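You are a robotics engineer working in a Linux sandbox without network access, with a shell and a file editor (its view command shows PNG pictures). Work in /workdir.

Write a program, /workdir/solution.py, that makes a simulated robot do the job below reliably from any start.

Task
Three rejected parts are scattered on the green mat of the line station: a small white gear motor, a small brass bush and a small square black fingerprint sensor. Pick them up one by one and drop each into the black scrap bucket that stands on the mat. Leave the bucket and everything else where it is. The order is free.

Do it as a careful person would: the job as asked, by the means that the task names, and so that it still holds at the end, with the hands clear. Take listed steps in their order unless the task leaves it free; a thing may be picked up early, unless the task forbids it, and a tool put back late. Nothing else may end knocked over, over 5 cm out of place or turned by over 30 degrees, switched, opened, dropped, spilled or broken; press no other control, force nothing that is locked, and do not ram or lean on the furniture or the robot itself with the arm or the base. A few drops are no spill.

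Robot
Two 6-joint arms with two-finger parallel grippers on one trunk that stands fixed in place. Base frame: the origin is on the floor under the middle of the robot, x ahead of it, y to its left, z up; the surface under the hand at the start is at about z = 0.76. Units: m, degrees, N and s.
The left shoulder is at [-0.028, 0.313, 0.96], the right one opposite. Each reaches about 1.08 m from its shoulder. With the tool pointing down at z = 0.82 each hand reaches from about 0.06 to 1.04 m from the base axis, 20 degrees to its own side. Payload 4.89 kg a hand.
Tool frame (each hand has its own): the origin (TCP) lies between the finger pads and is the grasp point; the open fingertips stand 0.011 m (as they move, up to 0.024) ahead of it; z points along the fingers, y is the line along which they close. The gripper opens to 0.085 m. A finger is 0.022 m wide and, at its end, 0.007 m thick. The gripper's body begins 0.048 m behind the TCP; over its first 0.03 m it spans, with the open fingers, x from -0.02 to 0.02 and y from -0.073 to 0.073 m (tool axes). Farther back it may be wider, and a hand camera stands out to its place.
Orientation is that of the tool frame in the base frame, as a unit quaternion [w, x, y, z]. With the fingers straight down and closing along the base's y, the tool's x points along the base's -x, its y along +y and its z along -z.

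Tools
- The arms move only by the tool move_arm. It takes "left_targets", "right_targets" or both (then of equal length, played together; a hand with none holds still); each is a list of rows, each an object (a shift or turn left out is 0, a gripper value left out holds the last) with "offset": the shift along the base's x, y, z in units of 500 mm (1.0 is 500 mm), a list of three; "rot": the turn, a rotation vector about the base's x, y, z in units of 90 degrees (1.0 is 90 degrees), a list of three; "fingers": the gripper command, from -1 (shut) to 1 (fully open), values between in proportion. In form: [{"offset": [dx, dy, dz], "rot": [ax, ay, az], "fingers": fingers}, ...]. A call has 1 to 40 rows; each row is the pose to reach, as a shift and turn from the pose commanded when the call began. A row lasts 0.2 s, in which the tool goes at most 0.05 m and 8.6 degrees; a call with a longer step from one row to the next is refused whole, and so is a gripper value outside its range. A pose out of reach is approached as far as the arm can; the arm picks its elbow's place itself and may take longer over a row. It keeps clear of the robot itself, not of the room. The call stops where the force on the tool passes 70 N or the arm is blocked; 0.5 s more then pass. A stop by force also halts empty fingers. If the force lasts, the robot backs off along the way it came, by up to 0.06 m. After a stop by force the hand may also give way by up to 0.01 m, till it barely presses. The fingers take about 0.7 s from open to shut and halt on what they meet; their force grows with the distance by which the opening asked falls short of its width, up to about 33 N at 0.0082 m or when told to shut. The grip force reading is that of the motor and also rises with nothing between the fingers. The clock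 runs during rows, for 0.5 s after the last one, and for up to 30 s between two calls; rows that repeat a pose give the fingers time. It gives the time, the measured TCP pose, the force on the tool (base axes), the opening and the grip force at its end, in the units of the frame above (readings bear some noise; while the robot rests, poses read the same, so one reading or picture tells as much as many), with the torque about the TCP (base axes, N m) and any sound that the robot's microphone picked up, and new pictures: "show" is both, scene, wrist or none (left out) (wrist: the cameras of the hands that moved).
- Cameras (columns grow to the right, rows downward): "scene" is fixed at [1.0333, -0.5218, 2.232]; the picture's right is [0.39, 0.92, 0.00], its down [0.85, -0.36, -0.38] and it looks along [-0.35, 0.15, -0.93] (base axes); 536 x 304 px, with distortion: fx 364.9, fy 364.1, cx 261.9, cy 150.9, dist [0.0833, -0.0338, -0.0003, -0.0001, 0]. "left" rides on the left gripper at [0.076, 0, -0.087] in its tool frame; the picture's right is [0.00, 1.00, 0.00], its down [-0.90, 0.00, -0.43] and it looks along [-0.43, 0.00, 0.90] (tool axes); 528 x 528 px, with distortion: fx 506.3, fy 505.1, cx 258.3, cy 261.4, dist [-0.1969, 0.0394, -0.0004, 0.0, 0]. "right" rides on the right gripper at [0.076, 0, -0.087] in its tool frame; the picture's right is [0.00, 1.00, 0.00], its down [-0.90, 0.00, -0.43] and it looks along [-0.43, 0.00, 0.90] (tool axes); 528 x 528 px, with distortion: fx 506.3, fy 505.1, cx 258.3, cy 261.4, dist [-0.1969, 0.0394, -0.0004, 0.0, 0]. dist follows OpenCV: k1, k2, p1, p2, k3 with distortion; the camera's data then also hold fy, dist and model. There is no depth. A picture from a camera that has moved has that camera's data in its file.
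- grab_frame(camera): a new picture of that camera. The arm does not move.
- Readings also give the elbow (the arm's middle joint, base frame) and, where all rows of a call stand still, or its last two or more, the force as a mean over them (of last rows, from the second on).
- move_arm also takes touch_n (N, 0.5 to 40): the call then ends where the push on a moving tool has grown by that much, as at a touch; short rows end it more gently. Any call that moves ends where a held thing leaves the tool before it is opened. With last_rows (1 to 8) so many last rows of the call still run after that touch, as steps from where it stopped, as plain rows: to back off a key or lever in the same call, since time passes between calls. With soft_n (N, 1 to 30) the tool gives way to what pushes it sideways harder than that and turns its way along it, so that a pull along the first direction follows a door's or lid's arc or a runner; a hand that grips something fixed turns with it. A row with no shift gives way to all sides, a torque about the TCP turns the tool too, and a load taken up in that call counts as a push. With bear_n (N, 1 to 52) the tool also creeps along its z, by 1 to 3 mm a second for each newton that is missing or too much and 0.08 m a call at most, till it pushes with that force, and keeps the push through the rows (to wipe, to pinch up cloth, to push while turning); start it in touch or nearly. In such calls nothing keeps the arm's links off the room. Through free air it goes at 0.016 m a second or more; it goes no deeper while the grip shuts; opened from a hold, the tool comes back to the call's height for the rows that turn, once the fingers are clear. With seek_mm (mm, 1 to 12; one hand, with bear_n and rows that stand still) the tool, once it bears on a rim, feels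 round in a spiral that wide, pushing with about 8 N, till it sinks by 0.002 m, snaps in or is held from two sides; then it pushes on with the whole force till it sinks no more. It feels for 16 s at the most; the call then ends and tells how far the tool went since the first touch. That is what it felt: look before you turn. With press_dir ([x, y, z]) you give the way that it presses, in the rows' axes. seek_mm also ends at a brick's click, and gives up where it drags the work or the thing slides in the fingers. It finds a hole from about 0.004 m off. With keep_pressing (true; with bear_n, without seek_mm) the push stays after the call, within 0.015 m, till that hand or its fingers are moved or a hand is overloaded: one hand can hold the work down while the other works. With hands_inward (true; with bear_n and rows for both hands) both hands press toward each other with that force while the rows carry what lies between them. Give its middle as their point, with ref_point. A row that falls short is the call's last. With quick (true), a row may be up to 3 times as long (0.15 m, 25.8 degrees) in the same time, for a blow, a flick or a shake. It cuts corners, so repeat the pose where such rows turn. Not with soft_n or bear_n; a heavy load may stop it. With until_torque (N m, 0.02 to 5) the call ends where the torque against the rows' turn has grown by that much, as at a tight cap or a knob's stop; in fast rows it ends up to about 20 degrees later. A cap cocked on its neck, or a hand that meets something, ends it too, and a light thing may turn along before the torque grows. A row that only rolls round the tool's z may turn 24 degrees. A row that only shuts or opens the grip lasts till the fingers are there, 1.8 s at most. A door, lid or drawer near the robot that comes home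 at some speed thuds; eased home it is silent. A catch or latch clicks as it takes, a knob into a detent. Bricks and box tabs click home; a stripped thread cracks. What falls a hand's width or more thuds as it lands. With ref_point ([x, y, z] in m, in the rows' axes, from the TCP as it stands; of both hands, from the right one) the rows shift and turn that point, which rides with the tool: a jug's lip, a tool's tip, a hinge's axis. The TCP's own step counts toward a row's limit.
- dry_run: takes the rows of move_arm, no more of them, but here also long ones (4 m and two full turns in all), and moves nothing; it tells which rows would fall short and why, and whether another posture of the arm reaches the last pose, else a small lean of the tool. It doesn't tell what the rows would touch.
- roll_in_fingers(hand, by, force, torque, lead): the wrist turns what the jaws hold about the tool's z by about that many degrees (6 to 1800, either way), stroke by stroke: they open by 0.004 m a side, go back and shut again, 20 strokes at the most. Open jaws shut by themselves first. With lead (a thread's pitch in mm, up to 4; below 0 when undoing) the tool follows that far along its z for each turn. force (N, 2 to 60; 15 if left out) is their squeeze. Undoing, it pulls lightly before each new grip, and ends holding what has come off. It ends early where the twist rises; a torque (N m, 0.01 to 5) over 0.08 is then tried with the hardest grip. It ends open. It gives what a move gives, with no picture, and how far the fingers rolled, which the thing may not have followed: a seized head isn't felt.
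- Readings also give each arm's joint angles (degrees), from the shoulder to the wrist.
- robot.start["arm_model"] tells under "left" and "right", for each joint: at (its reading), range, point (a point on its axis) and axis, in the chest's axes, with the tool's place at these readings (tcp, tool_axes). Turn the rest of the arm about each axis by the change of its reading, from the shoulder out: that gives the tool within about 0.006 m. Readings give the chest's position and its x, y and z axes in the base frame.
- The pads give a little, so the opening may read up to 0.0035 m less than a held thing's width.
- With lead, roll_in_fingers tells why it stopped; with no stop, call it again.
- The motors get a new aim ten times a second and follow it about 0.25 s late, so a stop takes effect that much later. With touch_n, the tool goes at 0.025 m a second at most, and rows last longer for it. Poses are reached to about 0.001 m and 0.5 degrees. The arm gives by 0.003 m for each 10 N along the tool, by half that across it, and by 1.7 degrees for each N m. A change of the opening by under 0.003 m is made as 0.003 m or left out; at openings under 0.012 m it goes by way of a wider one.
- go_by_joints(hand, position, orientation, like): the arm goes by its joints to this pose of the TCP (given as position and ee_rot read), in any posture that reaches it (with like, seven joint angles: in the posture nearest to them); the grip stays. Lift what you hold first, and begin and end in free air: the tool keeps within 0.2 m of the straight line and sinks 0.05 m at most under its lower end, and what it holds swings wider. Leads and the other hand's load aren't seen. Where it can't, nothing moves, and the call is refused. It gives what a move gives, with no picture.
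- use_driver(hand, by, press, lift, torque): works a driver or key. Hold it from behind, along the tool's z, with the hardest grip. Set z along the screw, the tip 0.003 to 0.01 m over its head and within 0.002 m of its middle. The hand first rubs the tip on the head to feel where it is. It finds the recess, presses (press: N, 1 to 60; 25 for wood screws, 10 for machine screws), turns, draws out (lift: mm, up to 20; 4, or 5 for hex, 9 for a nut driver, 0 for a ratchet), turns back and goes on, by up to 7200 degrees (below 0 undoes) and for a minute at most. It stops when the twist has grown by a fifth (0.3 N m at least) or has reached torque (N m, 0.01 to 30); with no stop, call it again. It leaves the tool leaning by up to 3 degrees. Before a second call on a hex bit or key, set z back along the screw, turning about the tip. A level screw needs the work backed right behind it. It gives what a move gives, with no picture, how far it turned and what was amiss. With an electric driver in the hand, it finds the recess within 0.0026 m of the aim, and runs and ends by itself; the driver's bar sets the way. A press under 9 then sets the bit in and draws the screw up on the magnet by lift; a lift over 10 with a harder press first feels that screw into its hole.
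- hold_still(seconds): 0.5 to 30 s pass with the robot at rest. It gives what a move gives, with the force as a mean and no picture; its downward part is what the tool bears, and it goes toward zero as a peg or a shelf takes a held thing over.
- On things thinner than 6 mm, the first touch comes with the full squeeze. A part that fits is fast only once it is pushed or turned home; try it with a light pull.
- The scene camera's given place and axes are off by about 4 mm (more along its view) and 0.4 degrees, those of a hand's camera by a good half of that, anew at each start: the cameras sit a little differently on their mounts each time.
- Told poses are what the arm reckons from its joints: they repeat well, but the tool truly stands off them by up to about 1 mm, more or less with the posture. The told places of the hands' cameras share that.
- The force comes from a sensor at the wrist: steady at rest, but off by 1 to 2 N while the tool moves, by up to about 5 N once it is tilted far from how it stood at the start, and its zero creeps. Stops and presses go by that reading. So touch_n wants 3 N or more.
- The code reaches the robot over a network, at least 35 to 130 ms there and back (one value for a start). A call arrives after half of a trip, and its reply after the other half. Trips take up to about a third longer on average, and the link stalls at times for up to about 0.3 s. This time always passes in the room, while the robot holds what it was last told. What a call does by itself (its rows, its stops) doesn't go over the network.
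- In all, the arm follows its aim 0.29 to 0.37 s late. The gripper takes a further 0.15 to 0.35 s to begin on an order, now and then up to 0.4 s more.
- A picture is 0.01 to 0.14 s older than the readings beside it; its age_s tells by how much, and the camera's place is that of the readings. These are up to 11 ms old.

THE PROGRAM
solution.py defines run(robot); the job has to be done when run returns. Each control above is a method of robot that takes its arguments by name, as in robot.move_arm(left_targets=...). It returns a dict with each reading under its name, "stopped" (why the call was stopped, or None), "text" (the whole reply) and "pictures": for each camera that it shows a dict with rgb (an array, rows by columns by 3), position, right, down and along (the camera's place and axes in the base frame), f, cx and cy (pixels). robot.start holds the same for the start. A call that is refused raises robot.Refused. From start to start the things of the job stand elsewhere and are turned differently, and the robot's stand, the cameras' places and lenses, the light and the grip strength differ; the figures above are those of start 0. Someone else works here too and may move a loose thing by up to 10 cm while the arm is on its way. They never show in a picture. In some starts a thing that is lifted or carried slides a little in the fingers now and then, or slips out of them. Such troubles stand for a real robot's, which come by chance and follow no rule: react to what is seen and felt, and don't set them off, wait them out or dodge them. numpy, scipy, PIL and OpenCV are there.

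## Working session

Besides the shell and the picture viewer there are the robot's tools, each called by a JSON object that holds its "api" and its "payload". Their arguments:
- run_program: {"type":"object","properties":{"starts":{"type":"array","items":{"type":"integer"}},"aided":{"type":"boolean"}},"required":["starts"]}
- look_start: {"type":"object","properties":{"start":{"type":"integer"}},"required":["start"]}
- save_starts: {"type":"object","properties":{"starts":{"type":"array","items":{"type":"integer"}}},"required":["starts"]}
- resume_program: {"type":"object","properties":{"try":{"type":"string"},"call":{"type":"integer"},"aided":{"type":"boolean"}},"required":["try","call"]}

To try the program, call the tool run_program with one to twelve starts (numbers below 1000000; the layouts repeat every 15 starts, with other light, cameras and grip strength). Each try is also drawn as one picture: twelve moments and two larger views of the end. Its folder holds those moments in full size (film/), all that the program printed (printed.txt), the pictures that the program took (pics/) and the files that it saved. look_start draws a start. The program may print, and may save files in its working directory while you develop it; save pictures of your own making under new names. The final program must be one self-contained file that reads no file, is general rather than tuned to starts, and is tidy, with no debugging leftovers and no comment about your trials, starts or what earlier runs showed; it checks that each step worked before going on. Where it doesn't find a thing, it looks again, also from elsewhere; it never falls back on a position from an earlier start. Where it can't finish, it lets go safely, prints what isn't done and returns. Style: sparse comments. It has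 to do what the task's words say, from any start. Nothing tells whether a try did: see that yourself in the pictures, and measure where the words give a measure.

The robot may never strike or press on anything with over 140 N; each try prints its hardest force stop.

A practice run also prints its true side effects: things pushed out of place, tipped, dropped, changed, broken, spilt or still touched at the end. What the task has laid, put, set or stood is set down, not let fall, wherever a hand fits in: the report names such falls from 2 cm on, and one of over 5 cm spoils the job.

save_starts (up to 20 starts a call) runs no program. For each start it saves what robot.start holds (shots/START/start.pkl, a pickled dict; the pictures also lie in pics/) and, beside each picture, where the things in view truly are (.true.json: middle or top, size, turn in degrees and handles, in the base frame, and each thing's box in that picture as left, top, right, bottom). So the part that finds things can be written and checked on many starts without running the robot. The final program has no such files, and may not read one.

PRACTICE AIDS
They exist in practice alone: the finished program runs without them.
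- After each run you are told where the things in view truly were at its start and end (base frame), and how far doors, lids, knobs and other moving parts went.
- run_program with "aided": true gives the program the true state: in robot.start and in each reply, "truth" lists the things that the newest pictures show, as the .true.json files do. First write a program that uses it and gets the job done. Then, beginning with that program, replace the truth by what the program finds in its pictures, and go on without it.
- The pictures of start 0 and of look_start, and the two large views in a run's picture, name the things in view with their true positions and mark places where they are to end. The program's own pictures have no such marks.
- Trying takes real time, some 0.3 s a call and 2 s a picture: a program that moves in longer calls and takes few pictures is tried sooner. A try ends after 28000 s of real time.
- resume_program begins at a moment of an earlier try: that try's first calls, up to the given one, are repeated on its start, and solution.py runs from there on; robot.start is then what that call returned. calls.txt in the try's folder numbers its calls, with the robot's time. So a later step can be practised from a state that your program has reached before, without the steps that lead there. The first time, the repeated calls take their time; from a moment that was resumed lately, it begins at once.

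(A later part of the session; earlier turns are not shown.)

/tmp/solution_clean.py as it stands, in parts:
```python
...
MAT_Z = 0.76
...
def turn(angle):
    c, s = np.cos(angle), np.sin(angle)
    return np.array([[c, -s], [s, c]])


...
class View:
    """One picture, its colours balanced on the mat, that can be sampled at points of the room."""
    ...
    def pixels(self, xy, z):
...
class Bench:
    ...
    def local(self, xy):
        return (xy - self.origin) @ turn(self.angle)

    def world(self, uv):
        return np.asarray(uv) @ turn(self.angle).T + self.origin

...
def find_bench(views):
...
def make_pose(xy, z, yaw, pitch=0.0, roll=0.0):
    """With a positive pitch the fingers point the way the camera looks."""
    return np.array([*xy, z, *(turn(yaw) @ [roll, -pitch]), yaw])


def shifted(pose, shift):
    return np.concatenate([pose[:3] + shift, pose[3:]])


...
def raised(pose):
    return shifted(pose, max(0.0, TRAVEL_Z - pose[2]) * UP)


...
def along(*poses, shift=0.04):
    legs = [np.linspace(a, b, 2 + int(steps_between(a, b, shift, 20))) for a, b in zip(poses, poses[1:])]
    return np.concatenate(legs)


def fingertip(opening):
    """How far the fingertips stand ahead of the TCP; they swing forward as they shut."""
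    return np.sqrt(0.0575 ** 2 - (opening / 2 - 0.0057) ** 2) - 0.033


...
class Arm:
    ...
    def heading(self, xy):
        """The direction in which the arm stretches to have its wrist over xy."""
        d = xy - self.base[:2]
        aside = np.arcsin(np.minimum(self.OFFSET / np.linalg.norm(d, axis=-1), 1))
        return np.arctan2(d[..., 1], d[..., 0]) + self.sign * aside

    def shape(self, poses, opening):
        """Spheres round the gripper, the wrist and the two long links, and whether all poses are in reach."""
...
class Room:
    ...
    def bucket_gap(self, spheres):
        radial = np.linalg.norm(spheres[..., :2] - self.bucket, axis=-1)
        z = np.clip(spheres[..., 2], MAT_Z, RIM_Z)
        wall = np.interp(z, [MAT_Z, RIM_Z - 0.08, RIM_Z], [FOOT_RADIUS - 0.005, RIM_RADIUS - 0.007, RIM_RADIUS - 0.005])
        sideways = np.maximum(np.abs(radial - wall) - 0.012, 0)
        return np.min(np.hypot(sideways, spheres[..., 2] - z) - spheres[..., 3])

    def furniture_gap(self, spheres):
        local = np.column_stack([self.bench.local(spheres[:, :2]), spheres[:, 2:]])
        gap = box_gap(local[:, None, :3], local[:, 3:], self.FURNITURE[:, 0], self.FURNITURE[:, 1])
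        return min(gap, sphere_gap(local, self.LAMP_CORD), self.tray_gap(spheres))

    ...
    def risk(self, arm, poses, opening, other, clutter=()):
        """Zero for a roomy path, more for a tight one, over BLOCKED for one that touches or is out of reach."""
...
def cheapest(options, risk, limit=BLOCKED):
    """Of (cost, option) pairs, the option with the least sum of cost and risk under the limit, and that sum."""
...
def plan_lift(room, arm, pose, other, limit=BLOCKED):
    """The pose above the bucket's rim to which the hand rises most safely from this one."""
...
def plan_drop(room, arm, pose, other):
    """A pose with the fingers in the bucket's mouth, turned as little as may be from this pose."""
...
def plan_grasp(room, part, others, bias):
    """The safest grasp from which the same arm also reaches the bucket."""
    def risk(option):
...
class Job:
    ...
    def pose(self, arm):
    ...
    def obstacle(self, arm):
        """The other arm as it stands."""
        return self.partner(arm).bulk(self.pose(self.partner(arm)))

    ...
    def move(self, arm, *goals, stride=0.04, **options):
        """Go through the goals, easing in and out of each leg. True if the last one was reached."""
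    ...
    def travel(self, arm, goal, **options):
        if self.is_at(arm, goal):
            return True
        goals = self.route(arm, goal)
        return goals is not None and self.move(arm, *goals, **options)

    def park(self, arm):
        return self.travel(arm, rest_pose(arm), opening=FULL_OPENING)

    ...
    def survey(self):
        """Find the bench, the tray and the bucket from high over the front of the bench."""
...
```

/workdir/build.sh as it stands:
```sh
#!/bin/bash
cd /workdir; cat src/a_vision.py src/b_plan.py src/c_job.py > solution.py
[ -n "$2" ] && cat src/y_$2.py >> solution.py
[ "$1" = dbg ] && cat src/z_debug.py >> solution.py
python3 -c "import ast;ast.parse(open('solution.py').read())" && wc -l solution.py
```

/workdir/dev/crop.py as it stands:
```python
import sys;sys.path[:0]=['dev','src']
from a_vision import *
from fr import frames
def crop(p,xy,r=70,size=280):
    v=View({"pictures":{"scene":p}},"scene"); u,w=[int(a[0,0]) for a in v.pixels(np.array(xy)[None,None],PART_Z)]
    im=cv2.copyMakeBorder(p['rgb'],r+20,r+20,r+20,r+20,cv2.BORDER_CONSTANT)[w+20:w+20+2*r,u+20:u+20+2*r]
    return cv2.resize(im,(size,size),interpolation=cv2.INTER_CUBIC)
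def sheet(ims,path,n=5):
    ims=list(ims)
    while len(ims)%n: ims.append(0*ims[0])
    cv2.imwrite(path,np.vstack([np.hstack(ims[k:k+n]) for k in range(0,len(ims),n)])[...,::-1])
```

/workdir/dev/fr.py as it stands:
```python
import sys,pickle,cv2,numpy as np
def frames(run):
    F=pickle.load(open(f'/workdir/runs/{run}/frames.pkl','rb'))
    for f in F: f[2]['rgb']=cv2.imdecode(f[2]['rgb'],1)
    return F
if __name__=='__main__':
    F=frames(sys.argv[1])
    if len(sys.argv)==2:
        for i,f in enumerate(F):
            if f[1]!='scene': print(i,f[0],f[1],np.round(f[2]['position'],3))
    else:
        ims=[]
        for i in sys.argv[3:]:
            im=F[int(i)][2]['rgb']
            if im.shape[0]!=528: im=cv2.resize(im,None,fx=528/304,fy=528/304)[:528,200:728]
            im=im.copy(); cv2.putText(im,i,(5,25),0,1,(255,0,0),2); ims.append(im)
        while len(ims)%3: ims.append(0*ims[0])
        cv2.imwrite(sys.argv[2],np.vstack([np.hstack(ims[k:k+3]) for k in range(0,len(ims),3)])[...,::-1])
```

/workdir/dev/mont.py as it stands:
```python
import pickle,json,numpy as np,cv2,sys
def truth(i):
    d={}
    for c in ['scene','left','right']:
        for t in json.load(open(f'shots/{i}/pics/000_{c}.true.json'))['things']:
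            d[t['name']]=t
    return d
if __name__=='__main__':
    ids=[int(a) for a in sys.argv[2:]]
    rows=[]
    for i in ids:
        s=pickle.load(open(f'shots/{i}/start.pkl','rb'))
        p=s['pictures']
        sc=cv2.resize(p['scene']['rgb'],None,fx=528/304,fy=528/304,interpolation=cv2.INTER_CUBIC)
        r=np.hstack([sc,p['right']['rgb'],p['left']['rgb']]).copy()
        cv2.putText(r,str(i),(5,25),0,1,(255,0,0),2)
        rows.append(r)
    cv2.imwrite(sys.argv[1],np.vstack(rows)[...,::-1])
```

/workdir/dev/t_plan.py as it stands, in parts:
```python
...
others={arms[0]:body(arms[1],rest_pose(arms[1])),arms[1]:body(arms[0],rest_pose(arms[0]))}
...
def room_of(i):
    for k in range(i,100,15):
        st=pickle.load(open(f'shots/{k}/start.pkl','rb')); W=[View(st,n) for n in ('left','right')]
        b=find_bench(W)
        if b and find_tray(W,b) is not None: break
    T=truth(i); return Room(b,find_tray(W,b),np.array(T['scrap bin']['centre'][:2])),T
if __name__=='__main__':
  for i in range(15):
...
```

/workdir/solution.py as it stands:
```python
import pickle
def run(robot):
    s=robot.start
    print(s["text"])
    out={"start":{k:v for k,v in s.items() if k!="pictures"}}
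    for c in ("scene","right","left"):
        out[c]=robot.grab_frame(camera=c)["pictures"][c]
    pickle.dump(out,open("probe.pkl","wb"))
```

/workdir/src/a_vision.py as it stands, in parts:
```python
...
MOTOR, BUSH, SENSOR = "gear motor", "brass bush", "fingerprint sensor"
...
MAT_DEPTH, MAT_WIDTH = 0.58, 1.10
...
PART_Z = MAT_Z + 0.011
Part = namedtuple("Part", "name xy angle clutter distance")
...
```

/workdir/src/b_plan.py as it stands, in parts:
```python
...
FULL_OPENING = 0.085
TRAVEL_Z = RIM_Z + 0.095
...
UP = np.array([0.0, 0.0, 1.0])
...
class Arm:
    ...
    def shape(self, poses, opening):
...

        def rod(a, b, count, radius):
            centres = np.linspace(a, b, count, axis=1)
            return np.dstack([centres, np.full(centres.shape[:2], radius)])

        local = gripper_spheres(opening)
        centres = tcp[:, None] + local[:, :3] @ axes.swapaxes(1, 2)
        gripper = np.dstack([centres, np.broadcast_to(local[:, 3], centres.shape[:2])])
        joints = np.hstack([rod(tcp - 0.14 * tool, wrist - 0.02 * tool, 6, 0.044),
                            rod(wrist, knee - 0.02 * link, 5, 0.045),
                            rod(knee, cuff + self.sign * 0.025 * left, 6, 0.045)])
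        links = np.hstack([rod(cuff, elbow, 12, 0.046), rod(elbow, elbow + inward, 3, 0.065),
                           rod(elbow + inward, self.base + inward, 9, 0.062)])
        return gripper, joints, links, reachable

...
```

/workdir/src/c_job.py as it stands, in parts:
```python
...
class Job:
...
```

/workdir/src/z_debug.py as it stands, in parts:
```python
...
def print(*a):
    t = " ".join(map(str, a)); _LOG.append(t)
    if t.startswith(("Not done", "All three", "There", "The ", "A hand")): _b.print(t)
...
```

```bash
cd /workdir && cp /tmp/solution_clean.py solution.py && cat > /tmp/fk.py <<'E'
import sys;sys.path[:0]=['dev','src']
exec(open('src/a_vision.py').read()+open('src/b_plan.py').read())
import pickle
from fr import frames
P=pickle.load(open('runs/012_start107/probe.pkl','rb')); s=P['start']
F=frames('010_start107')
W=[View({"pictures":{f[1]:f[2]}},f[1]) for f in F[:5] if f[1]!='scene']
b=find_bench(W); print(b.origin,np.degrees(b.angle))
m=s.get('arm_model') or None
print(s.keys())
m=m['left']; q=np.array(s['left_joint angles']); dq=np.radians(q-m['at'])
R=np.eye(3);t=np.zeros(3);pts=[]
for a,p,d in zip(m['axis'],m['point'],dq):
    a=np.array(a);p=np.array(p); pts.append(R@p+t+[0,0,.96])
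    if np.linalg.norm(a)<.5: continue
    Ri=Rotation.from_rotvec(a*d).as_matrix(); t=R@(p-Ri@p)+t; R=R@Ri
for p in pts: print(p.round(3), b.local(p[:2]).round(3))
print(R@m['tcp']+t+[0,0,.96])
v=View({"pictures":P},'scene'); im=cv2.resize(P['scene']['rgb'],None,fx=4,fy=4,interpolation=cv2.INTER_CUBIC)
for p in pts[3:]:
    u,w=v.pixels(p[None,None,:2],p[2]); cv2.circle(im,(int(u[0,0]*4+2),int(w[0,0]*4+2)),4,(255,0,0),-1)
for z,c in ((MAT_Z,(0,255,255)),(MAT_Z+.072,(255,255,0))):
  for uu in np.arange(0,.58,.02):
    u,w=v.pixels(b.world((uu,0))[None,None],z); cv2.circle(im,(int(u[0,0]*4+2),int(w[0,0]*4+2)),2,c,-1)
cv2.imwrite('/tmp/o.png',im[200:1000,900:1900,::-1])
E
python3 /tmp/fk.py
```

```text
[0.32344148 0.04917935] -0.5
dict_keys(['stopped', 'text', 'time_s', 'left_position', 'left_ee_rot', 'left_ft_force', 'left_wrist_torque', 'left_opening', 'left_finger_force', 'left_joint angles', 'left_elbow', 'right_position', 'right_ee_rot', 'right_ft_force', 'right_wrist_torque', 'right_opening', 'right_finger_force', 'right_joint angles', 'right_elbow', "left joints allow a turn about the tool's z of", 'the left forearm leant on something, up to 78 N', 'chest position', 'chest axes', 'hardest press of base, trunk or arm so far', 'stops so far', 'stopped in row 16 (left hand)', 'truth', 'arm_model'])
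[0.06 0.42 0.96] [-0.267  0.369]
[-0.021  0.309  0.96 ] [-0.347  0.256]
[-0.021  0.309  0.96 ] [-0.347  0.256]
[0.319 0.222 1.233] [-0.006  0.173]
[0.487 0.099 0.901] [0.163 0.051]
[ 0.412 -0.003  0.901] [ 0.089 -0.052]
[ 0.47  -0.131  0.887] [ 0.148 -0.179]
[ 0.4532656  -0.24004949  0.79672577]
```

View /tmp/o.png

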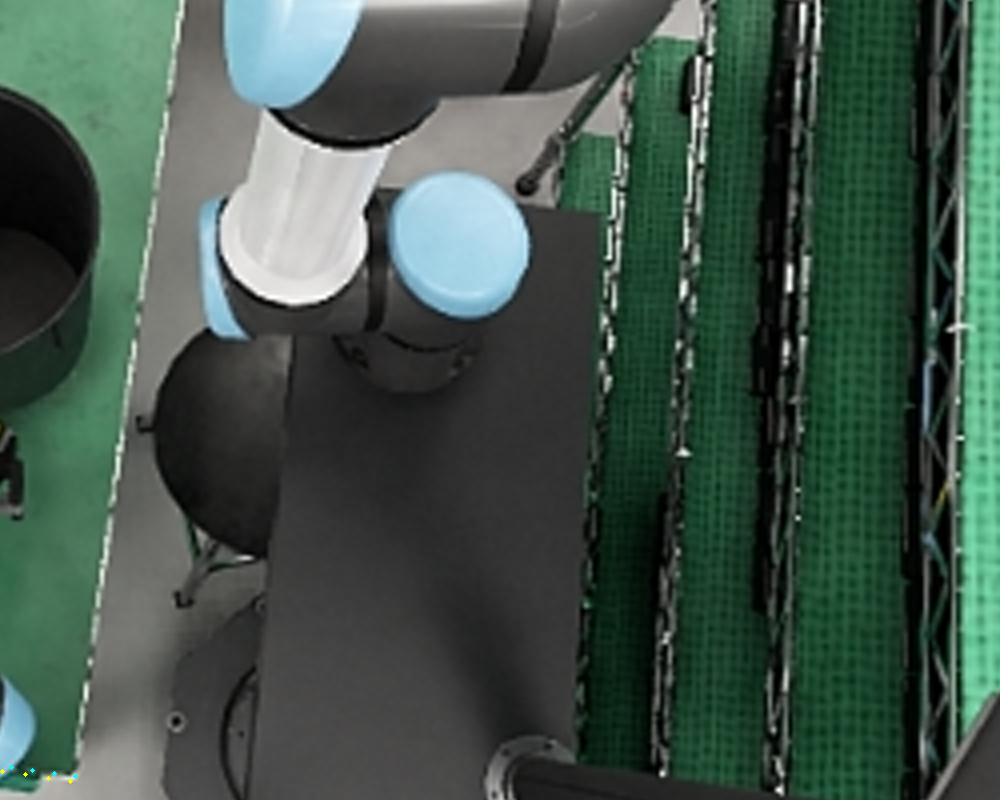

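```bash
cd /workdir && sed -i "s|im\[200:1000,900:1900,::-1\]|im[300:1216,300:1700,::-1]|" /tmp/fk.py && python3 /tmp/fk.py >/dev/null; python3 -c "
import pickle,cv2
P=pickle.load(open('runs/012_start107/probe.pkl','rb'));print(P['scene']['position'],P['scene']['rgb'].shape)"
```

```text
[ 0.2646 -0.0271  1.969 ] (304, 536, 3)
```

View /tmp/o.png

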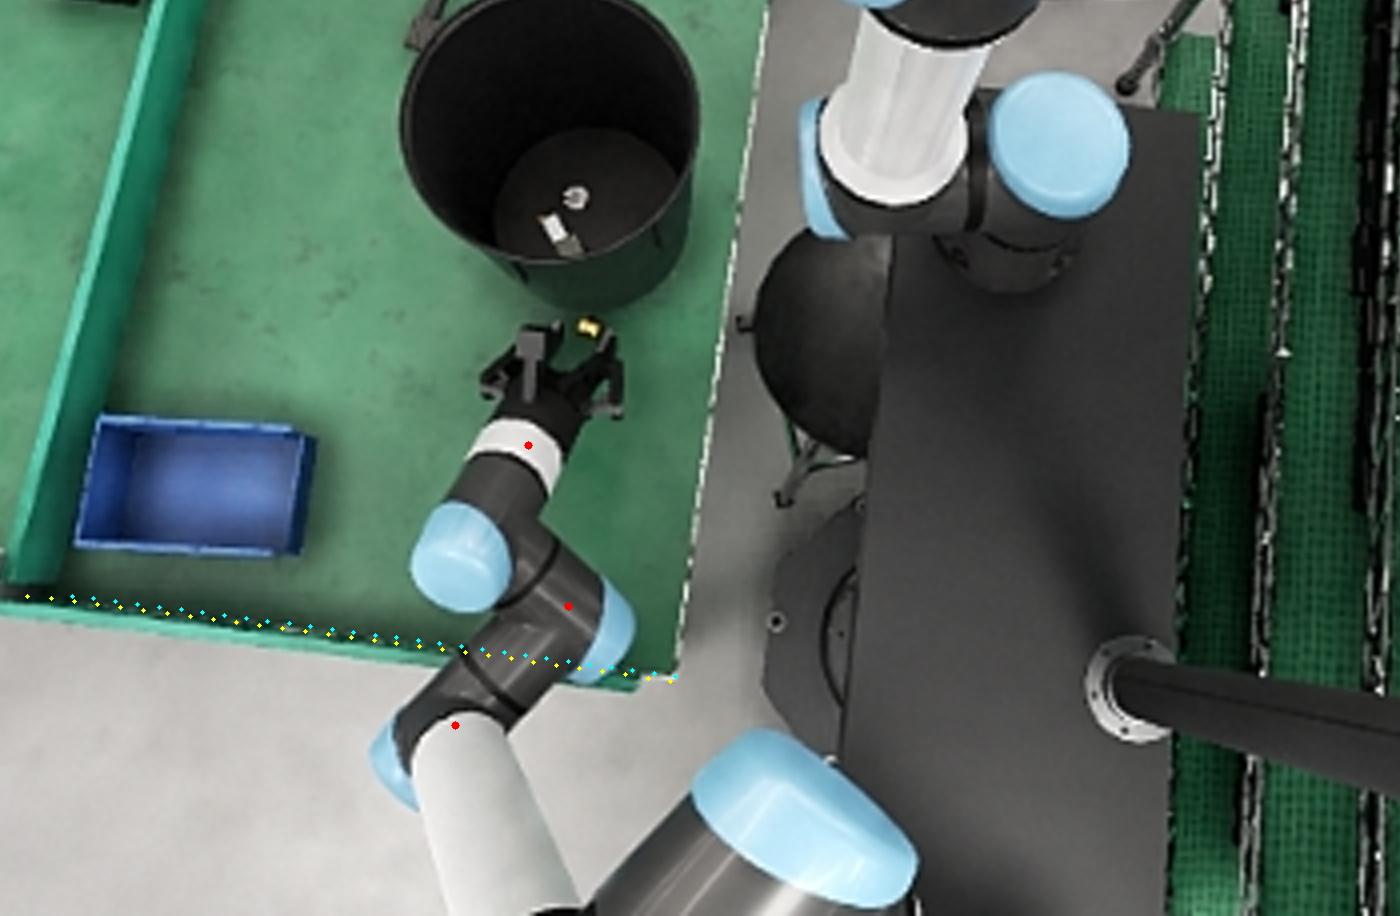

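```bash
cd /workdir && cat > /tmp/wall.py <<'E'
import sys;sys.path[:0]=['dev','src']
exec(open('src/a_vision.py').read())
from fr import frames
def bench_of(F):
    return find_bench([View({"pictures":{f[1]:f[2]}},f[1]) for f in F[:5] if f[1]!='scene'])
def proj(p,P):
    c=(P-np.array(p['position']))@np.array([p[k] for k in ('right','down','along')]).T
    x,y=c[...,0]/c[...,2],c[...,1]/c[...,2]; r2=x*x+y*y; k1,k2,p1,p2,k3=p['dist']; g=1+r2*(k1+r2*k2)
    bad=(c[...,2]<=0)|(r2>1.2)
    return [np.where(bad,-9,a).astype(np.float32) for a in (x*g*p['f']+p['cx'],y*g*p['fy']+p['cy'])]
out=[]
for run in ('010_start107','010_start103','010_start105'):
    F=frames(run); b=bench_of(F); n={'L':0,'B':0}; last=None
    for i,(t,c,p,T,st) in enumerate(F):
        if c=='scene': continue
        if last is not None and any(np.linalg.norm(np.array(p['position'])-l)<.08 for l in last): continue
        u,v=b.local(np.array(p['position'][:2]))
        for w in 'LB':
            s,z=np.meshgrid(np.arange(0,.6,.001),np.arange(.92,.74,-.001))
            uv=np.stack([s,0*s],-1) if w=='L' else np.stack([0*s+MAT_DEPTH,np.clip(v,-.8,-.3)+.3-s],-1)
            if w=='L' and v>-.25: continue
            if w=='B' and u>.35: continue
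            U,V=proj(p,np.dstack([b.world(uv),z]))
            ok=(U>0)&(U<528)&(V>0)&(V<400)
            if ok.mean()>.45 and n[w]<2:
                n[w]+=1; last=(last or [])+[np.array(p['position'])]
                im=cv2.remap(p['rgb'],U,V,cv2.INTER_LINEAR)
                for zz in (.76,.832,.86): im[int(round((.92-zz)*1000)),::6]=(255,0,0)
                cv2.putText(im,f'{w} {run[-3:]} {i} u{u:.2f} v{v:.2f} z{p["position"][2]:.2f}',(5,15),0,.5,(255,255,0),1); out.append(im)
while len(out)%2: out.append(0*out[0])
cv2.imwrite('/tmp/o.png',np.vstack([np.hstack(out[k:k+2]) for k in range(0,len(out),2)])[...,::-1])
E
python3 /tmp/wall.py
```

```text
(no output)
```

View /tmp/o.png

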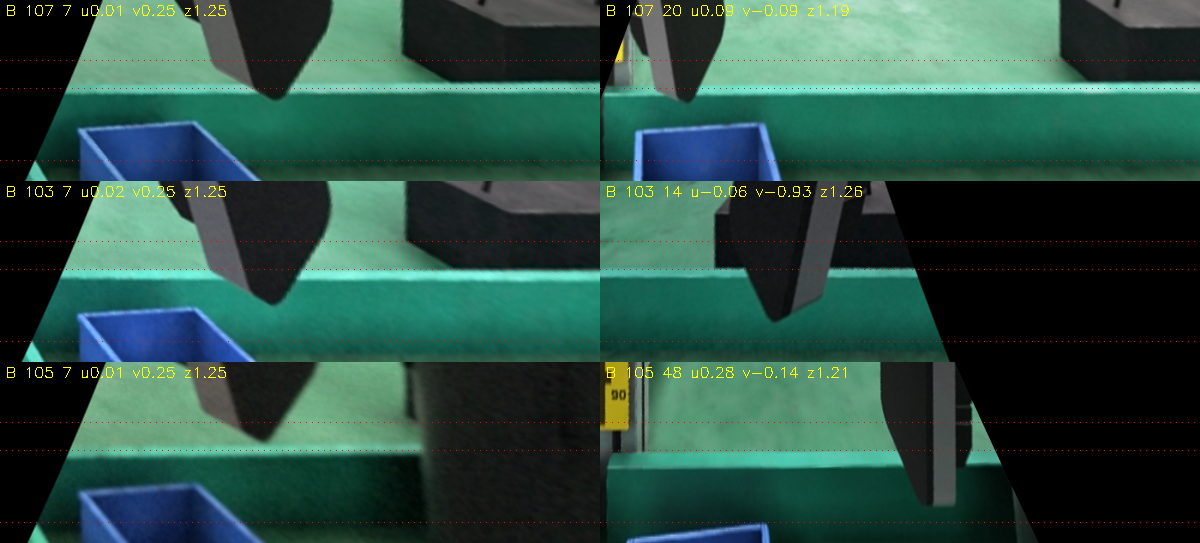

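```bash
cd /workdir && sed -i "s/for w in 'LB'/for w in 'L'/; s/v>-.25/v>-.15/; s/ok.mean()>.45 and n\[w\]<2/ok.mean()>.25 and n[w]<2/; s/('010_start107','010_start103','010_start105')/['010_start%d'%k for k in range(100,108)]/" /tmp/wall.py && python3 /tmp/wall.py
```

```text
(no output)
```

View /tmp/o.png

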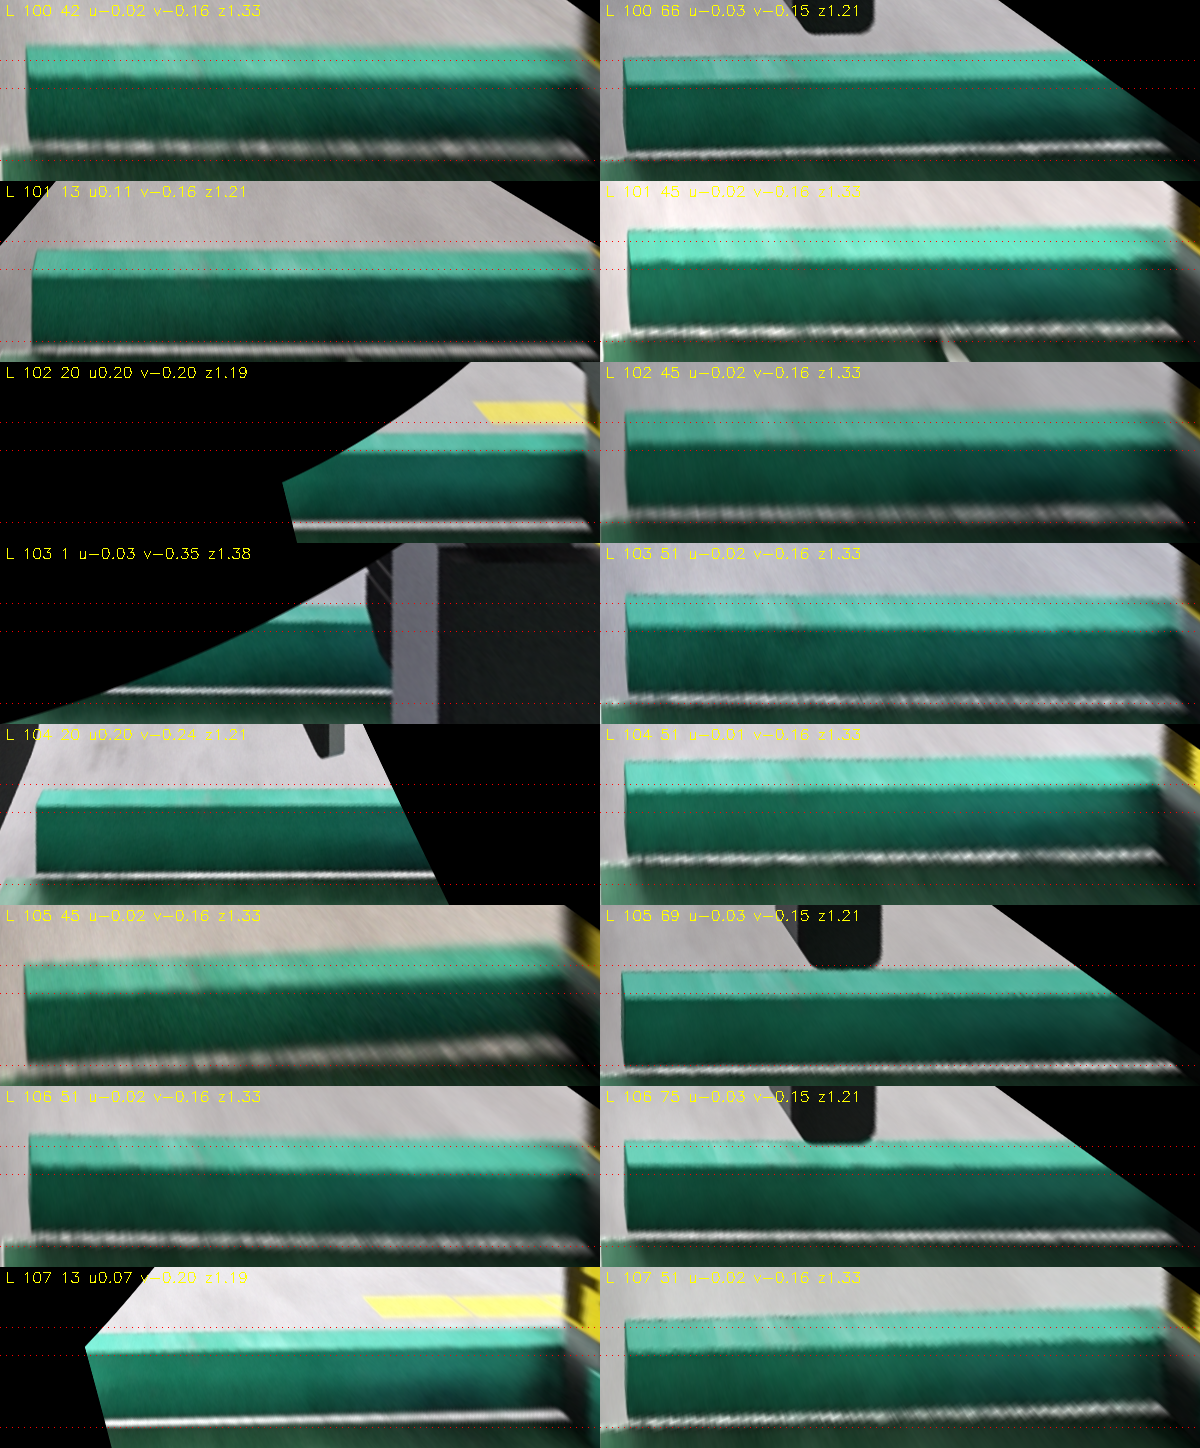

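```bash
cd /workdir && cat > src/y_probe.py <<'E'


def _probe(self):
    self.survey(); b = self.room.bench; arm = self.left
    self.park(self.right)
    self.travel(arm, make_pose(b.world((0.16, -0.03)), TRAVEL_Z, 0), opening=0.0)
    for uv in ((0.12, 0.005), (0.16, 0.05), (0.16, 0.09), (0.08, 0.035), (0.12, -0.03), (0.3, 0.005)):
        top = make_pose(b.world(uv), 0.95, 0)
        self.move(arm, top)
        self.move(arm, make_pose(b.world(uv), 0.80, 0), stride=0.004, touch_n=4)
        print("The probe", uv, "tip z", round(self.pose(arm)[2] - fingertip(0), 4), self.state["stopped"])
        self.move(arm, top)
Job.work = _probe
E
./build.sh "" probe
```

```text
891 solution.py
```

{"api": "run_program", "payload": {"starts": [2], "aided": true}}

```text
start 2: the program ran to its end; ended at 81 s after 27 calls; force stops 0; side effects: none; picture: runs/013_start2/film.png
truly, at the start (base frame, m): gear motor middle [0.369, -0.081, 0.771], turned -117.0 degrees; scrap bin middle [0.467, -0.379, 0.895], turned -8.0 degrees; brass bush middle [0.354, -0.175, 0.768], turned 114.0 degrees; fingerprint sensor middle [0.443, -0.737, 0.766], turned 147.0 degrees
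truly, at the end (base frame, m): gear motor middle [0.369, -0.081, 0.771], turned -117.0 degrees; scrap bin middle [0.467, -0.379, 0.895], turned -8.0 degrees; brass bush middle [0.354, -0.175, 0.768], turned 114.0 degrees; fingerprint sensor middle [0.443, -0.737, 0.766], turned 147.0 degrees; parts bin middle [0.77, -0.065, 0.797], turned -86.0 degrees
The probe (0.12, 0.005) tip z 0.8298 stopped in row 27 (left hand): the force on the tool changed by as much as was asked; the commanded pose now lies on the row's line, as far along as the tool got
The probe (0.16, 0.05) tip z 0.78 stopped in row 40 (left hand): the force on the tool changed by as much as was asked; the commanded pose now lies on the row's line, as far along as the tool got
The probe (0.16, 0.09) tip z 0.7764 None
The probe (0.08, 0.035) tip z 0.7901 stopped in row 38 (left hand): the force on the tool changed by as much as was asked; the commanded pose now lies on the row's line, as far along as the tool got
The probe (0.12, -0.03) tip z 0.7763 None
The probe (0.3, 0.005) tip z 0.8303 stopped in row 27 (left hand): the force on the tool changed by as much as was asked; the commanded pose now lies on the row's line, as far along as the tool got
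```

```bash
cd /workdir && cat > dev/t_gap.py <<'E'
import sys;sys.path[:0]=['dev']
from t_plan import *
for i in range(15):
    room,T=room_of(i)
    for n in (MOTOR,BUSH,SENSOR):
        p=Part(n,np.array(T[n]['centre'][:2]),np.radians(T[n]['yaw']-90),(),0)
        g=plan_grasp(room,p,others,lambda a,p:0)
        if g is None: print(i,n,'NONE'); continue
        d=plan_drop(room,g.arm,g.top,others[g.arm])[0]
        gr,j,l,_=g.arm.shape(along(g.low,g.hover,g.top,raised(d),d,shift=.01),g.opening)
        parts=dict(grip=gr,hand=j[:,:6],wrist=j[:,6:11],knee=j[:,11:],fore=l[:,:12],upper=l[:,12:])
        print(i,n[:5],g.arm.side[0],'lean',np.degrees(turn(-g.low[5])@g.low[3:5]).round(),'B',' '.join(f'{k} {1e3*room.bucket_gap(v):3.0f}' for k,v in parts.items()),'| F',' '.join(f'{k} {1e3*room.furniture_gap(v.reshape(-1,4)):3.0f}' for k,v in parts.items()))
E
python3 dev/t_gap.py
```

```text
0 gear  r lean [0. 0.] B grip  33 hand  94 wrist 147 knee 139 fore 149 upper 389 | F grip  21 hand  47 wrist  46 knee 100 fore 114 upper 261
0 brass r lean [0. 0.] B grip  33 hand  94 wrist 142 knee 147 fore 149 upper 389 | F grip  25 hand  47 wrist  46 knee 100 fore 114 upper 261
0 finge r lean [0. 0.] B grip  33 hand  94 wrist 118 knee 142 fore 149 upper 374 | F grip  29 hand  47 wrist  46 knee 100 fore 111 upper 249
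1 gear  l lean [0. 0.] B grip  29 hand  90 wrist 107 knee 145 fore 157 upper 426 | F grip  20 hand  48 wrist 136 knee 136 fore 158 upper 357
1 brass r lean [-0. -8.] B grip  33 hand  72 wrist  79 knee  33 fore  43 upper 248 | F grip 110 hand 153 wrist 188 knee 200 fore 199 upper 331
1 finge r lean [0. 8.] B grip  33 hand  57 wrist  54 knee  59 fore 149 upper 160 | F grip 236 hand 169 wrist 182 knee 182 fore 199 upper 300
2 gear  r lean [  0. -16.] B grip  33 hand  94 wrist 147 knee  42 fore  66 upper 198 | F grip  47 hand  89 wrist 163 knee 209 fore 218 upper 317
2 brass r lean [ -0. -16.] B grip  33 hand  79 wrist  87 knee  46 fore  56 upper 198 | F grip 161 hand 169 wrist 188 knee 209 fore 221 upper 321
2 finge r lean [0. 0.] B grip  33 hand  94 wrist 102 knee 115 fore 149 upper  83 | F grip 254 hand 169 wrist 188 knee 192 fore 221 upper 256
3 gear  r lean [0. 0.] B grip  26 hand  48 wrist  47 knee  27 fore  34 upper 334 | F grip 143 hand 156 wrist 168 knee 188 fore 187 upper 289
3 brass r lean [0. 0.] B grip  33 hand  94 wrist 129 knee 147 fore 149 upper 334 | F grip 190 hand 156 wrist 168 knee 188 fore 187 upper 300
3 finge r lean [0. 0.] B grip  33 hand  94 wrist 144 knee 145 fore 149 upper 240 | F grip 191 hand 135 wrist 144 knee 188 fore 187 upper 259
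4 gear  r lean [0. 0.] B grip  33 hand  94 wrist 147 knee 129 fore 144 upper 349 | F grip 118 hand 140 wrist 139 knee 166 fore 168 upper 247
4 brass r lean [  0. -24.] B grip  33 hand  61 wrist  61 knee  28 fore  36 upper 310 | F grip  18 hand  78 wrist 139 knee 166 fore 168 upper 245
4 finge r lean [0. 0.] B grip  33 hand  94 wrist 147 knee 147 fore 149 upper 269 | F grip 119 hand 118 wrist 128 knee 166 fore 168 upper 231
5 gear  l lean [13. -0.] B grip  35 hand  71 wrist  78 knee  87 fore 159 upper 324 | F grip  19 hand  62 wrist 127 knee 119 fore 118 upper 191
5 brass r lean [ 0. -8.] B grip  33 hand  83 wrist  84 knee  33 fore  44 upper 280 | F grip 149 hand 169 wrist 188 knee 189 fore 191 upper 307
5 finge r lean [0. 0.] B grip  33 hand  94 wrist  89 knee  91 fore 149 upper 177 | F grip 250 hand 169 wrist 188 knee 189 fore 191 upper 259
6 gear  r lean [0. 0.] B grip  33 hand  94 wrist 147 knee 100 fore 121 upper 328 | F grip  35 hand  78 wrist 163 knee 188 fore 186 upper 306
6 brass r lean [0. 0.] B grip  33 hand  94 wrist 139 knee 114 fore 124 upper 328 | F grip 121 hand 164 wrist 188 knee 188 fore 186 upper 313
6 finge r lean [0. 0.] B grip  33 hand  94 wrist 147 knee 147 fore 149 upper 218 | F grip 156 hand 136 wrist 145 knee 188 fore 186 upper 264
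7 gear  r lean [0. 0.] B grip  33 hand  94 wrist 147 knee 147 fore 149 upper 337 | F grip  26 hand  67 wrist 157 knee 181 fore 186 upper 298
7 brass r lean [0. 0.] B grip  33 hand  94 wrist 147 knee  56 fore  77 upper 337 | F grip 115 hand 157 wrist 175 knee 188 fore 186 upper 287
7 finge r lean [0. 0.] B grip  33 hand  94 wrist 147 knee 147 fore 149 upper 266 | F grip 186 hand 140 wrist 149 knee 188 fore 186 upper 279
8 gear  r lean [-0. 16.] B grip  33 hand  94 wrist  69 knee  49 fore  18 upper 108 | F grip  62 hand  42 wrist  46 knee  70 fore  75 upper 255
8 brass r lean [0. 0.] B grip  33 hand  94 wrist 147 knee  25 fore  48 upper 170 | F grip 102 hand 146 wrist 188 knee 189 fore 189 upper 300
8 finge r lean [0. 0.] B grip  33 hand  94 wrist  34 knee  53 fore  81 upper  61 | F grip 173 hand 134 wrist 136 knee 175 fore 191 upper 254
9 gear  r lean [0. 0.] B grip  33 hand  57 wrist  56 knee  50 fore  55 upper 363 | F grip 177 hand 145 wrist 156 knee 188 fore 187 upper 311
9 brass r lean [0. 0.] B grip  33 hand  94 wrist 147 knee  41 fore  63 upper 337 | F grip  85 hand 124 wrist 156 knee 188 fore 187 upper 305
9 finge r lean [0. 0.] B grip  33 hand  94 wrist 147 knee 147 fore 149 upper 253 | F grip  76 hand 104 wrist 113 knee 188 fore 187 upper 285
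10 gear  r lean [-0. -8.] B grip  33 hand  66 wrist  74 knee 145 fore 144 upper 389 | F grip  65 hand  81 wrist  80 knee 103 fore 106 upper 257
10 brass r lean [  0. -16.] B grip  21 hand  37 wrist  53 knee  27 fore  34 upper 349 | F grip  64 hand  81 wrist  80 knee 103 fore 106 upper 257
10 finge r lean [0. 0.] B grip  33 hand  94 wrist 147 knee 147 fore 149 upper 372 | F grip  60 hand  79 wrist  80 knee 103 fore 106 upper 257
11 gear  r lean [0. 0.] B grip  33 hand  94 wrist 147 knee  69 fore  92 upper 352 | F grip  19 hand  62 wrist 154 knee 172 fore 187 upper 307
11 brass r lean [0. 0.] B grip  33 hand  94 wrist 147 knee 147 fore 149 upper 385 | F grip 103 hand 143 wrist 158 knee 185 fore 187 upper 307
11 finge r lean [0. 0.] B grip  33 hand  94 wrist 147 knee 147 fore 149 upper 298 | F grip 145 hand  88 wrist  96 knee 177 fore 186 upper 279
12 gear  r lean [ -0. -16.] B grip  27 hand  94 wrist 147 knee  32 fore  54 upper 300 | F grip  13 hand  56 wrist 145 knee 188 fore 186 upper 275
12 brass r lean [0. 0.] B grip  33 hand  94 wrist 111 knee 147 fore 149 upper 355 | F grip 157 hand 136 wrist 145 knee 188 fore 186 upper 280
12 finge r lean [0. 0.] B grip  33 hand  94 wrist 147 knee 147 fore 149 upper 272 | F grip 159 hand 112 wrist 123 knee 188 fore 186 upper 258
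13 gear  l lean [0. 0.] B grip  29 hand  59 wrist  63 knee 145 fore 157 upper 428 | F grip  34 hand  93 wrist 152 knee 145 fore 148 upper 362
13 brass l lean [0. 8.] B grip  34 hand  83 wrist  82 knee 101 fore 157 upper 364 | F grip  10 hand  53 wrist 145 knee 158 fore 166 upper 328
13 finge r lean [ 0. 16.] B grip  33 hand  94 wrist  31 knee  42 fore 137 upper 140 | F grip 132 hand 112 wrist 116 knee 118 fore 117 upper 253
14 gear  r lean [0. 0.] B grip  33 hand  94 wrist 108 knee  35 fore  49 upper 272 | F grip 127 hand 164 wrist 188 knee 189 fore 194 upper 315
14 brass r lean [0. 0.] B grip  33 hand  94 wrist 147 knee  54 fore  78 upper 272 | F grip  15 hand  57 wrist 153 knee 169 fore 187 upper 290
14 finge r lean [  0. -16.] B grip  20 hand  36 wrist  53 knee  69 fore 149 upper 191 | F grip 266 hand 169 wrist 188 knee 189 fore 196 upper 283
```

```bash
cd /workdir && cat > src/y_probe.py <<'E'


def _probe(self):
    self.survey(); room = self.room; arm = self.right
    self.park(self.left)
    def true():
        for c in ("scene", "right", "left"):
            for t in self.robot.grab_frame(camera=c)["truth"]:
                if t["name"] == "scrap bin": return np.array(t["centre"][:2])
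    def gaps(pose):
        gr, j, l, _ = arm.shape(pose[None], FULL_OPENING)
        parts = dict(grip=gr, hand=j[:, :6], wrist=j[:, 6:11], knee=j[:, 11:], fore=l[:, :12])
        return " ".join(f"{k} {1e3 * room.bucket_gap(v):3.0f}" for k, v in parts.items())
    # offsets (out, left) of the probed point from the wrist, and direction of the probe
    tests = [("cuff front", (-0.1, -0.16), (1, -0.25)), ("cuff end", (-0.1, -0.152), (0, -1)), ("cuff back", (-0.1, -0.127), (-0.8, -0.6)),
             ("knee back", (-0.12, 0), (-0.8, 0.6)), ("wrist side", (-0.03, 0), (0, 1)), ("wrist front", (0, 0), (1, 0))]
    for name, off, d in tests:
        room.bucket = true(); d = np.array(d) / np.linalg.norm(d); h = arm.heading(room.bucket)
        for _ in range(8):
            xy = room.bucket - turn(h) @ (off + d * (0.128 + 0.045 + 0.04)); h = arm.heading(xy)
        best = cheapest([(abs(t) / 10, make_pose(xy, 0.80, h + t)) for t in np.arange(-2.5, 2.6, 0.5)],
                        lambda p: room.risk(arm, p[None], FULL_OPENING, self.obstacle(arm)))[0]
        if best is None: print("The probe", name, "no pose"); continue
        top = plan_lift(room, arm, best, self.obstacle(arm))[0]
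        if top is None or not self.travel(arm, top): print("The probe", name, "no way"); continue
        self.move(arm, best, stride=0.02)
        b0 = true()
        for k in range(1, 18):
            if np.linalg.norm(true() - room.bucket) > 0.0012: break
            self.move(arm, shifted(best, [*(turn(h) @ d * 0.004 * k), 0]), touch_n=4)
        print("The probe", name, k, gaps(self.pose(arm)), "moved", np.round(1e3 * (true() - room.bucket)), self.state["stopped"])
        self.move(arm, best, top, stride=0.02)
Job.work = _probe
E
./build.sh "" probe
```

```text
911 solution.py
```

{"api": "run_program", "payload": {"starts": [5], "aided": true}}

```text
start 5: the program ran to its end; ended at 161 s after 187 calls; force stops 0; side effects: none; picture: runs/014_start5/film.png
truly, at the start (base frame, m): gear motor middle [0.768, -0.216, 0.771], turned -38.0 degrees; scrap bin middle [0.549, -0.38, 0.895], turned 97.0 degrees; brass bush middle [0.429, -0.165, 0.768], turned 116.0 degrees; fingerprint sensor middle [0.434, -0.648, 0.766], turned 88.0 degrees
truly, at the end (base frame, m): gear motor middle [0.768, -0.216, 0.771], turned -38.0 degrees; scrap bin middle [0.553, -0.376, 0.895], turned 98.0 degrees; brass bush middle [0.429, -0.165, 0.768], turned 116.0 degrees; fingerprint sensor middle [0.434, -0.648, 0.766], turned 88.0 degrees
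The probe cuff front 14 grip  17 hand  34 wrist  34 knee  -4 fore   3 moved [3. 0.] None
The probe cuff end 17 grip 118 hand 141 wrist 135 knee -10 fore  12 moved [0. 0.] None
The probe cuff back no pose
The probe knee back 15 grip  48 hand  90 wrist -11 knee   4 fore  88 moved [0. 2.] None
The probe wrist side 16 grip -22 hand -16 wrist -14 knee  10 fore 124 moved [1. 4.] None
The probe wrist front 15 grip -23 hand -13 wrist -12 knee  87 fore 115 moved [ 2. -1.] None
```

```bash
cd /workdir && python3 - <<'E'
import re
s=open('src/b_plan.py').read()
old="""        joints = np.hstack([rod(tcp - 0.14 * tool, wrist - 0.02 * tool, 6, 0.044),
                            rod(wrist, knee - 0.02 * link, 5, 0.045),
                            rod(knee, cuff + self.sign * 0.025 * left, 6, 0.045)])
"""
new="""        joints = np.hstack([rod(tcp - 0.14 * tool, wrist - 0.02 * tool, 6, 0.044),
                            rod(wrist, knee - 0.02 * link, 5, 0.045),
                            rod(knee, cuff + self.sign * 0.02 * left, 6, 0.049),
                            rod(knee - 0.04 * UP, cuff - 0.04 * UP, 5, 0.046)])
"""
assert old in s
open('src/b_plan.py','w').write(s.replace(old,new))
E
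python3 dev/t_gap.py | cut -c1-110 | awk '{print}' | head -50
cat > /tmp/vw.py <<'E'
import sys;sys.path[:0]=['dev','src']
from crop import *
def near(run,xy,k=5,r=90,lo=0,hi=9999):
    F=frames(run); c=[]
    for i,(t,cam,p,T,st) in enumerate(F):
        if cam=='scene' or not lo<=i<=hi: continue
        v=View({"pictures":{"scene":p}},"scene"); u,w=[a[0,0] for a in v.pixels(np.array(xy)[None,None],PART_Z)]
        d=np.linalg.norm(np.array(p['position'])-[*xy,PART_Z])
        if 20<u<508 and 20<w<400 and all(np.linalg.norm(np.array(p['position'])-F[j][2]['position'])>.04 for _,j in c): c.append((d,i))
    out=[]
    for d,i in sorted(c)[:k]:
        im=crop(F[i][2],xy,int(np.clip(30/d,50,130))); cv2.putText(im,f'{run[-3:]} {i} {d:.2f}',(3,15),0,.5,(255,0,0),1); out.append(im)
    return out+[np.zeros((280,280,3),np.uint8)]*(k-len(out))
if __name__=='__main__':
    sheet(near('010_start102',(0.663,-1.003),lo=30)+near('010_start107',(0.448,-0.264),lo=27)+near('008_start5',(0.74,0.01),lo=80),'/tmp/o.png')
E
python3 /tmp/vw.py
```

```text
0 gear  r lean [0. 0.] B grip  33 hand  94 wrist 147 knee 106 fore 149 upper 389 | F grip  21 hand  47 wrist  
0 brass r lean [0. 0.] B grip  33 hand  94 wrist 142 knee 106 fore 149 upper 389 | F grip  25 hand  47 wrist  
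0 finge r lean [0. 0.] B grip  33 hand  94 wrist 118 knee 106 fore 149 upper 374 | F grip  29 hand  47 wrist  
1 gear  l lean [0. 0.] B grip  29 hand  90 wrist 107 knee 105 fore 157 upper 426 | F grip  20 hand  48 wrist 1
1 brass r lean [-0. -8.] B grip  33 hand  72 wrist  79 knee  31 fore  43 upper 248 | F grip 110 hand 153 wrist
1 finge r lean [0. 8.] B grip  33 hand  57 wrist  54 knee  55 fore 149 upper 160 | F grip 236 hand 169 wrist 1
2 gear  r lean [  0. -16.] B grip  33 hand  94 wrist 147 knee  43 fore  66 upper 198 | F grip  47 hand  89 wri
2 brass r lean [ -0. -16.] B grip  33 hand  79 wrist  87 knee  44 fore  56 upper 198 | F grip 161 hand 169 wri
2 finge r lean [0. 0.] B grip  33 hand  94 wrist 102 knee 106 fore 149 upper  83 | F grip 254 hand 169 wrist 1
3 gear  r lean [0. 0.] B grip  26 hand  48 wrist  47 knee  24 fore  34 upper 334 | F grip 143 hand 156 wrist 1
3 brass r lean [0. 0.] B grip  33 hand  94 wrist 129 knee 106 fore 149 upper 334 | F grip 190 hand 156 wrist 1
3 finge r lean [0. 0.] B grip  33 hand  94 wrist 144 knee 106 fore 149 upper 240 | F grip 191 hand 135 wrist 1
4 gear  r lean [0. 0.] B grip  33 hand  94 wrist 147 knee 106 fore 144 upper 349 | F grip 118 hand 140 wrist 1
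4 brass r lean [  0. -24.] B grip  33 hand  61 wrist  61 knee  26 fore  36 upper 310 | F grip  18 hand  78 wri
4 finge r lean [0. 0.] B grip  33 hand  94 wrist 147 knee 106 fore 149 upper 269 | F grip 119 hand 118 wrist 1
5 gear  l lean [13. -0.] B grip  35 hand  71 wrist  78 knee  83 fore 159 upper 324 | F grip  19 hand  62 wrist
5 brass r lean [ 0. -8.] B grip  33 hand  83 wrist  84 knee  31 fore  44 upper 280 | F grip 149 hand 169 wrist
5 finge r lean [0. 0.] B grip  33 hand  94 wrist  89 knee  87 fore 149 upper 177 | F grip 250 hand 169 wrist 1
6 gear  r lean [0. 0.] B grip  33 hand  94 wrist 147 knee 101 fore 121 upper 328 | F grip  35 hand  78 wrist 1
6 brass r lean [0. 0.] B grip  33 hand  94 wrist 139 knee 106 fore 124 upper 328 | F grip 121 hand 164 wrist 1
6 finge r lean [0. 0.] B grip  33 hand  94 wrist 147 knee 106 fore 149 upper 218 | F grip 156 hand 136 wrist 1
7 gear  r lean [0. 0.] B grip  33 hand  94 wrist 147 knee 106 fore 149 upper 337 | F grip  26 hand  67 wrist 1
7 brass r lean [0. 0.] B grip  33 hand  94 wrist 147 knee  56 fore  77 upper 337 | F grip 115 hand 157 wrist 1
7 finge r lean [0. 0.] B grip  33 hand  94 wrist 147 knee 106 fore 149 upper 266 | F grip 186 hand 140 wrist 1
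8 gear  r lean [-0. 16.] B grip  33 hand  94 wrist  69 knee  45 fore  18 upper 108 | F grip  62 hand  42 wrist
8 brass r lean [0. 0.] B grip  33 hand  94 wrist 147 knee  26 fore  48 upper 170 | F grip 102 hand 146 wrist 1
8 finge r lean [0. 0.] B grip  33 hand  94 wrist  34 knee  49 fore  81 upper  61 | F grip 173 hand 134 wrist 1
9 gear  r lean [0. 0.] B grip  33 hand  57 wrist  56 knee  47 fore  55 upper 363 | F grip 177 hand 145 wrist 1
9 brass r lean [0. 0.] B grip  33 hand  94 wrist 147 knee  42 fore  63 upper 337 | F grip  85 hand 124 wrist 1
9 finge r lean [0. 0.] B grip  33 hand  94 wrist 147 knee 106 fore 149 upper 253 | F grip  76 hand 104 wrist 1
10 gear  r lean [-0. -8.] B grip  33 hand  66 wrist  74 knee 106 fore 144 upper 389 | F grip  65 hand  81 wris
10 brass r lean [  0. -16.] B grip  21 hand  37 wrist  53 knee  25 fore  34 upper 349 | F grip  64 hand  81 wr
10 finge r lean [0. 0.] B grip  33 hand  94 wrist 147 knee 106 fore 149 upper 372 | F grip  60 hand  79 wrist 
11 gear  r lean [0. 0.] B grip  33 hand  94 wrist 147 knee  70 fore  92 upper 352 | F grip  19 hand  62 wrist 
11 brass r lean [0. 0.] B grip  33 hand  94 wrist 147 knee 106 fore 149 upper 385 | F grip 103 hand 143 wrist 
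11 finge r lean [0. 0.] B grip  33 hand  94 wrist 147 knee 106 fore 149 upper 298 | F grip 145 hand  88 wrist 
12 gear  r lean [ -0. -16.] B grip  27 hand  94 wrist 147 knee  33 fore  54 upper 300 | F grip  13 hand  56 wr
12 brass r lean [0. 0.] B grip  33 hand  94 wrist 111 knee 106 fore 149 upper 355 | F grip 157 hand 136 wrist 
12 finge r lean [0. 0.] B grip  33 hand  94 wrist 147 knee 106 fore 149 upper 272 | F grip 159 hand 112 wrist 
13 gear  l lean [0. 0.] B grip  29 hand  59 wrist  63 knee 105 fore 157 upper 428 | F grip  34 hand  93 wrist 
13 brass l lean [0. 8.] B grip  34 hand  83 wrist  82 knee  96 fore 157 upper 364 | F grip  10 hand  53 wrist 
13 finge r lean [ 0. 16.] B grip  33 hand  94 wrist  31 knee  38 fore 137 upper 140 | F grip 132 hand 112 wris
14 gear  r lean [0. 0.] B grip  33 hand  94 wrist 108 knee  34 fore  49 upper 272 | F grip 127 hand 164 wrist 
14 brass r lean [0. 0.] B grip  33 hand  94 wrist 147 knee  55 fore  78 upper 272 | F grip  15 hand  57 wrist 
14 finge r lean [  0. -16.] B grip  20 hand  36 wrist  53 knee  65 fore 149 upper 191 | F grip 266 hand 169 wr
```

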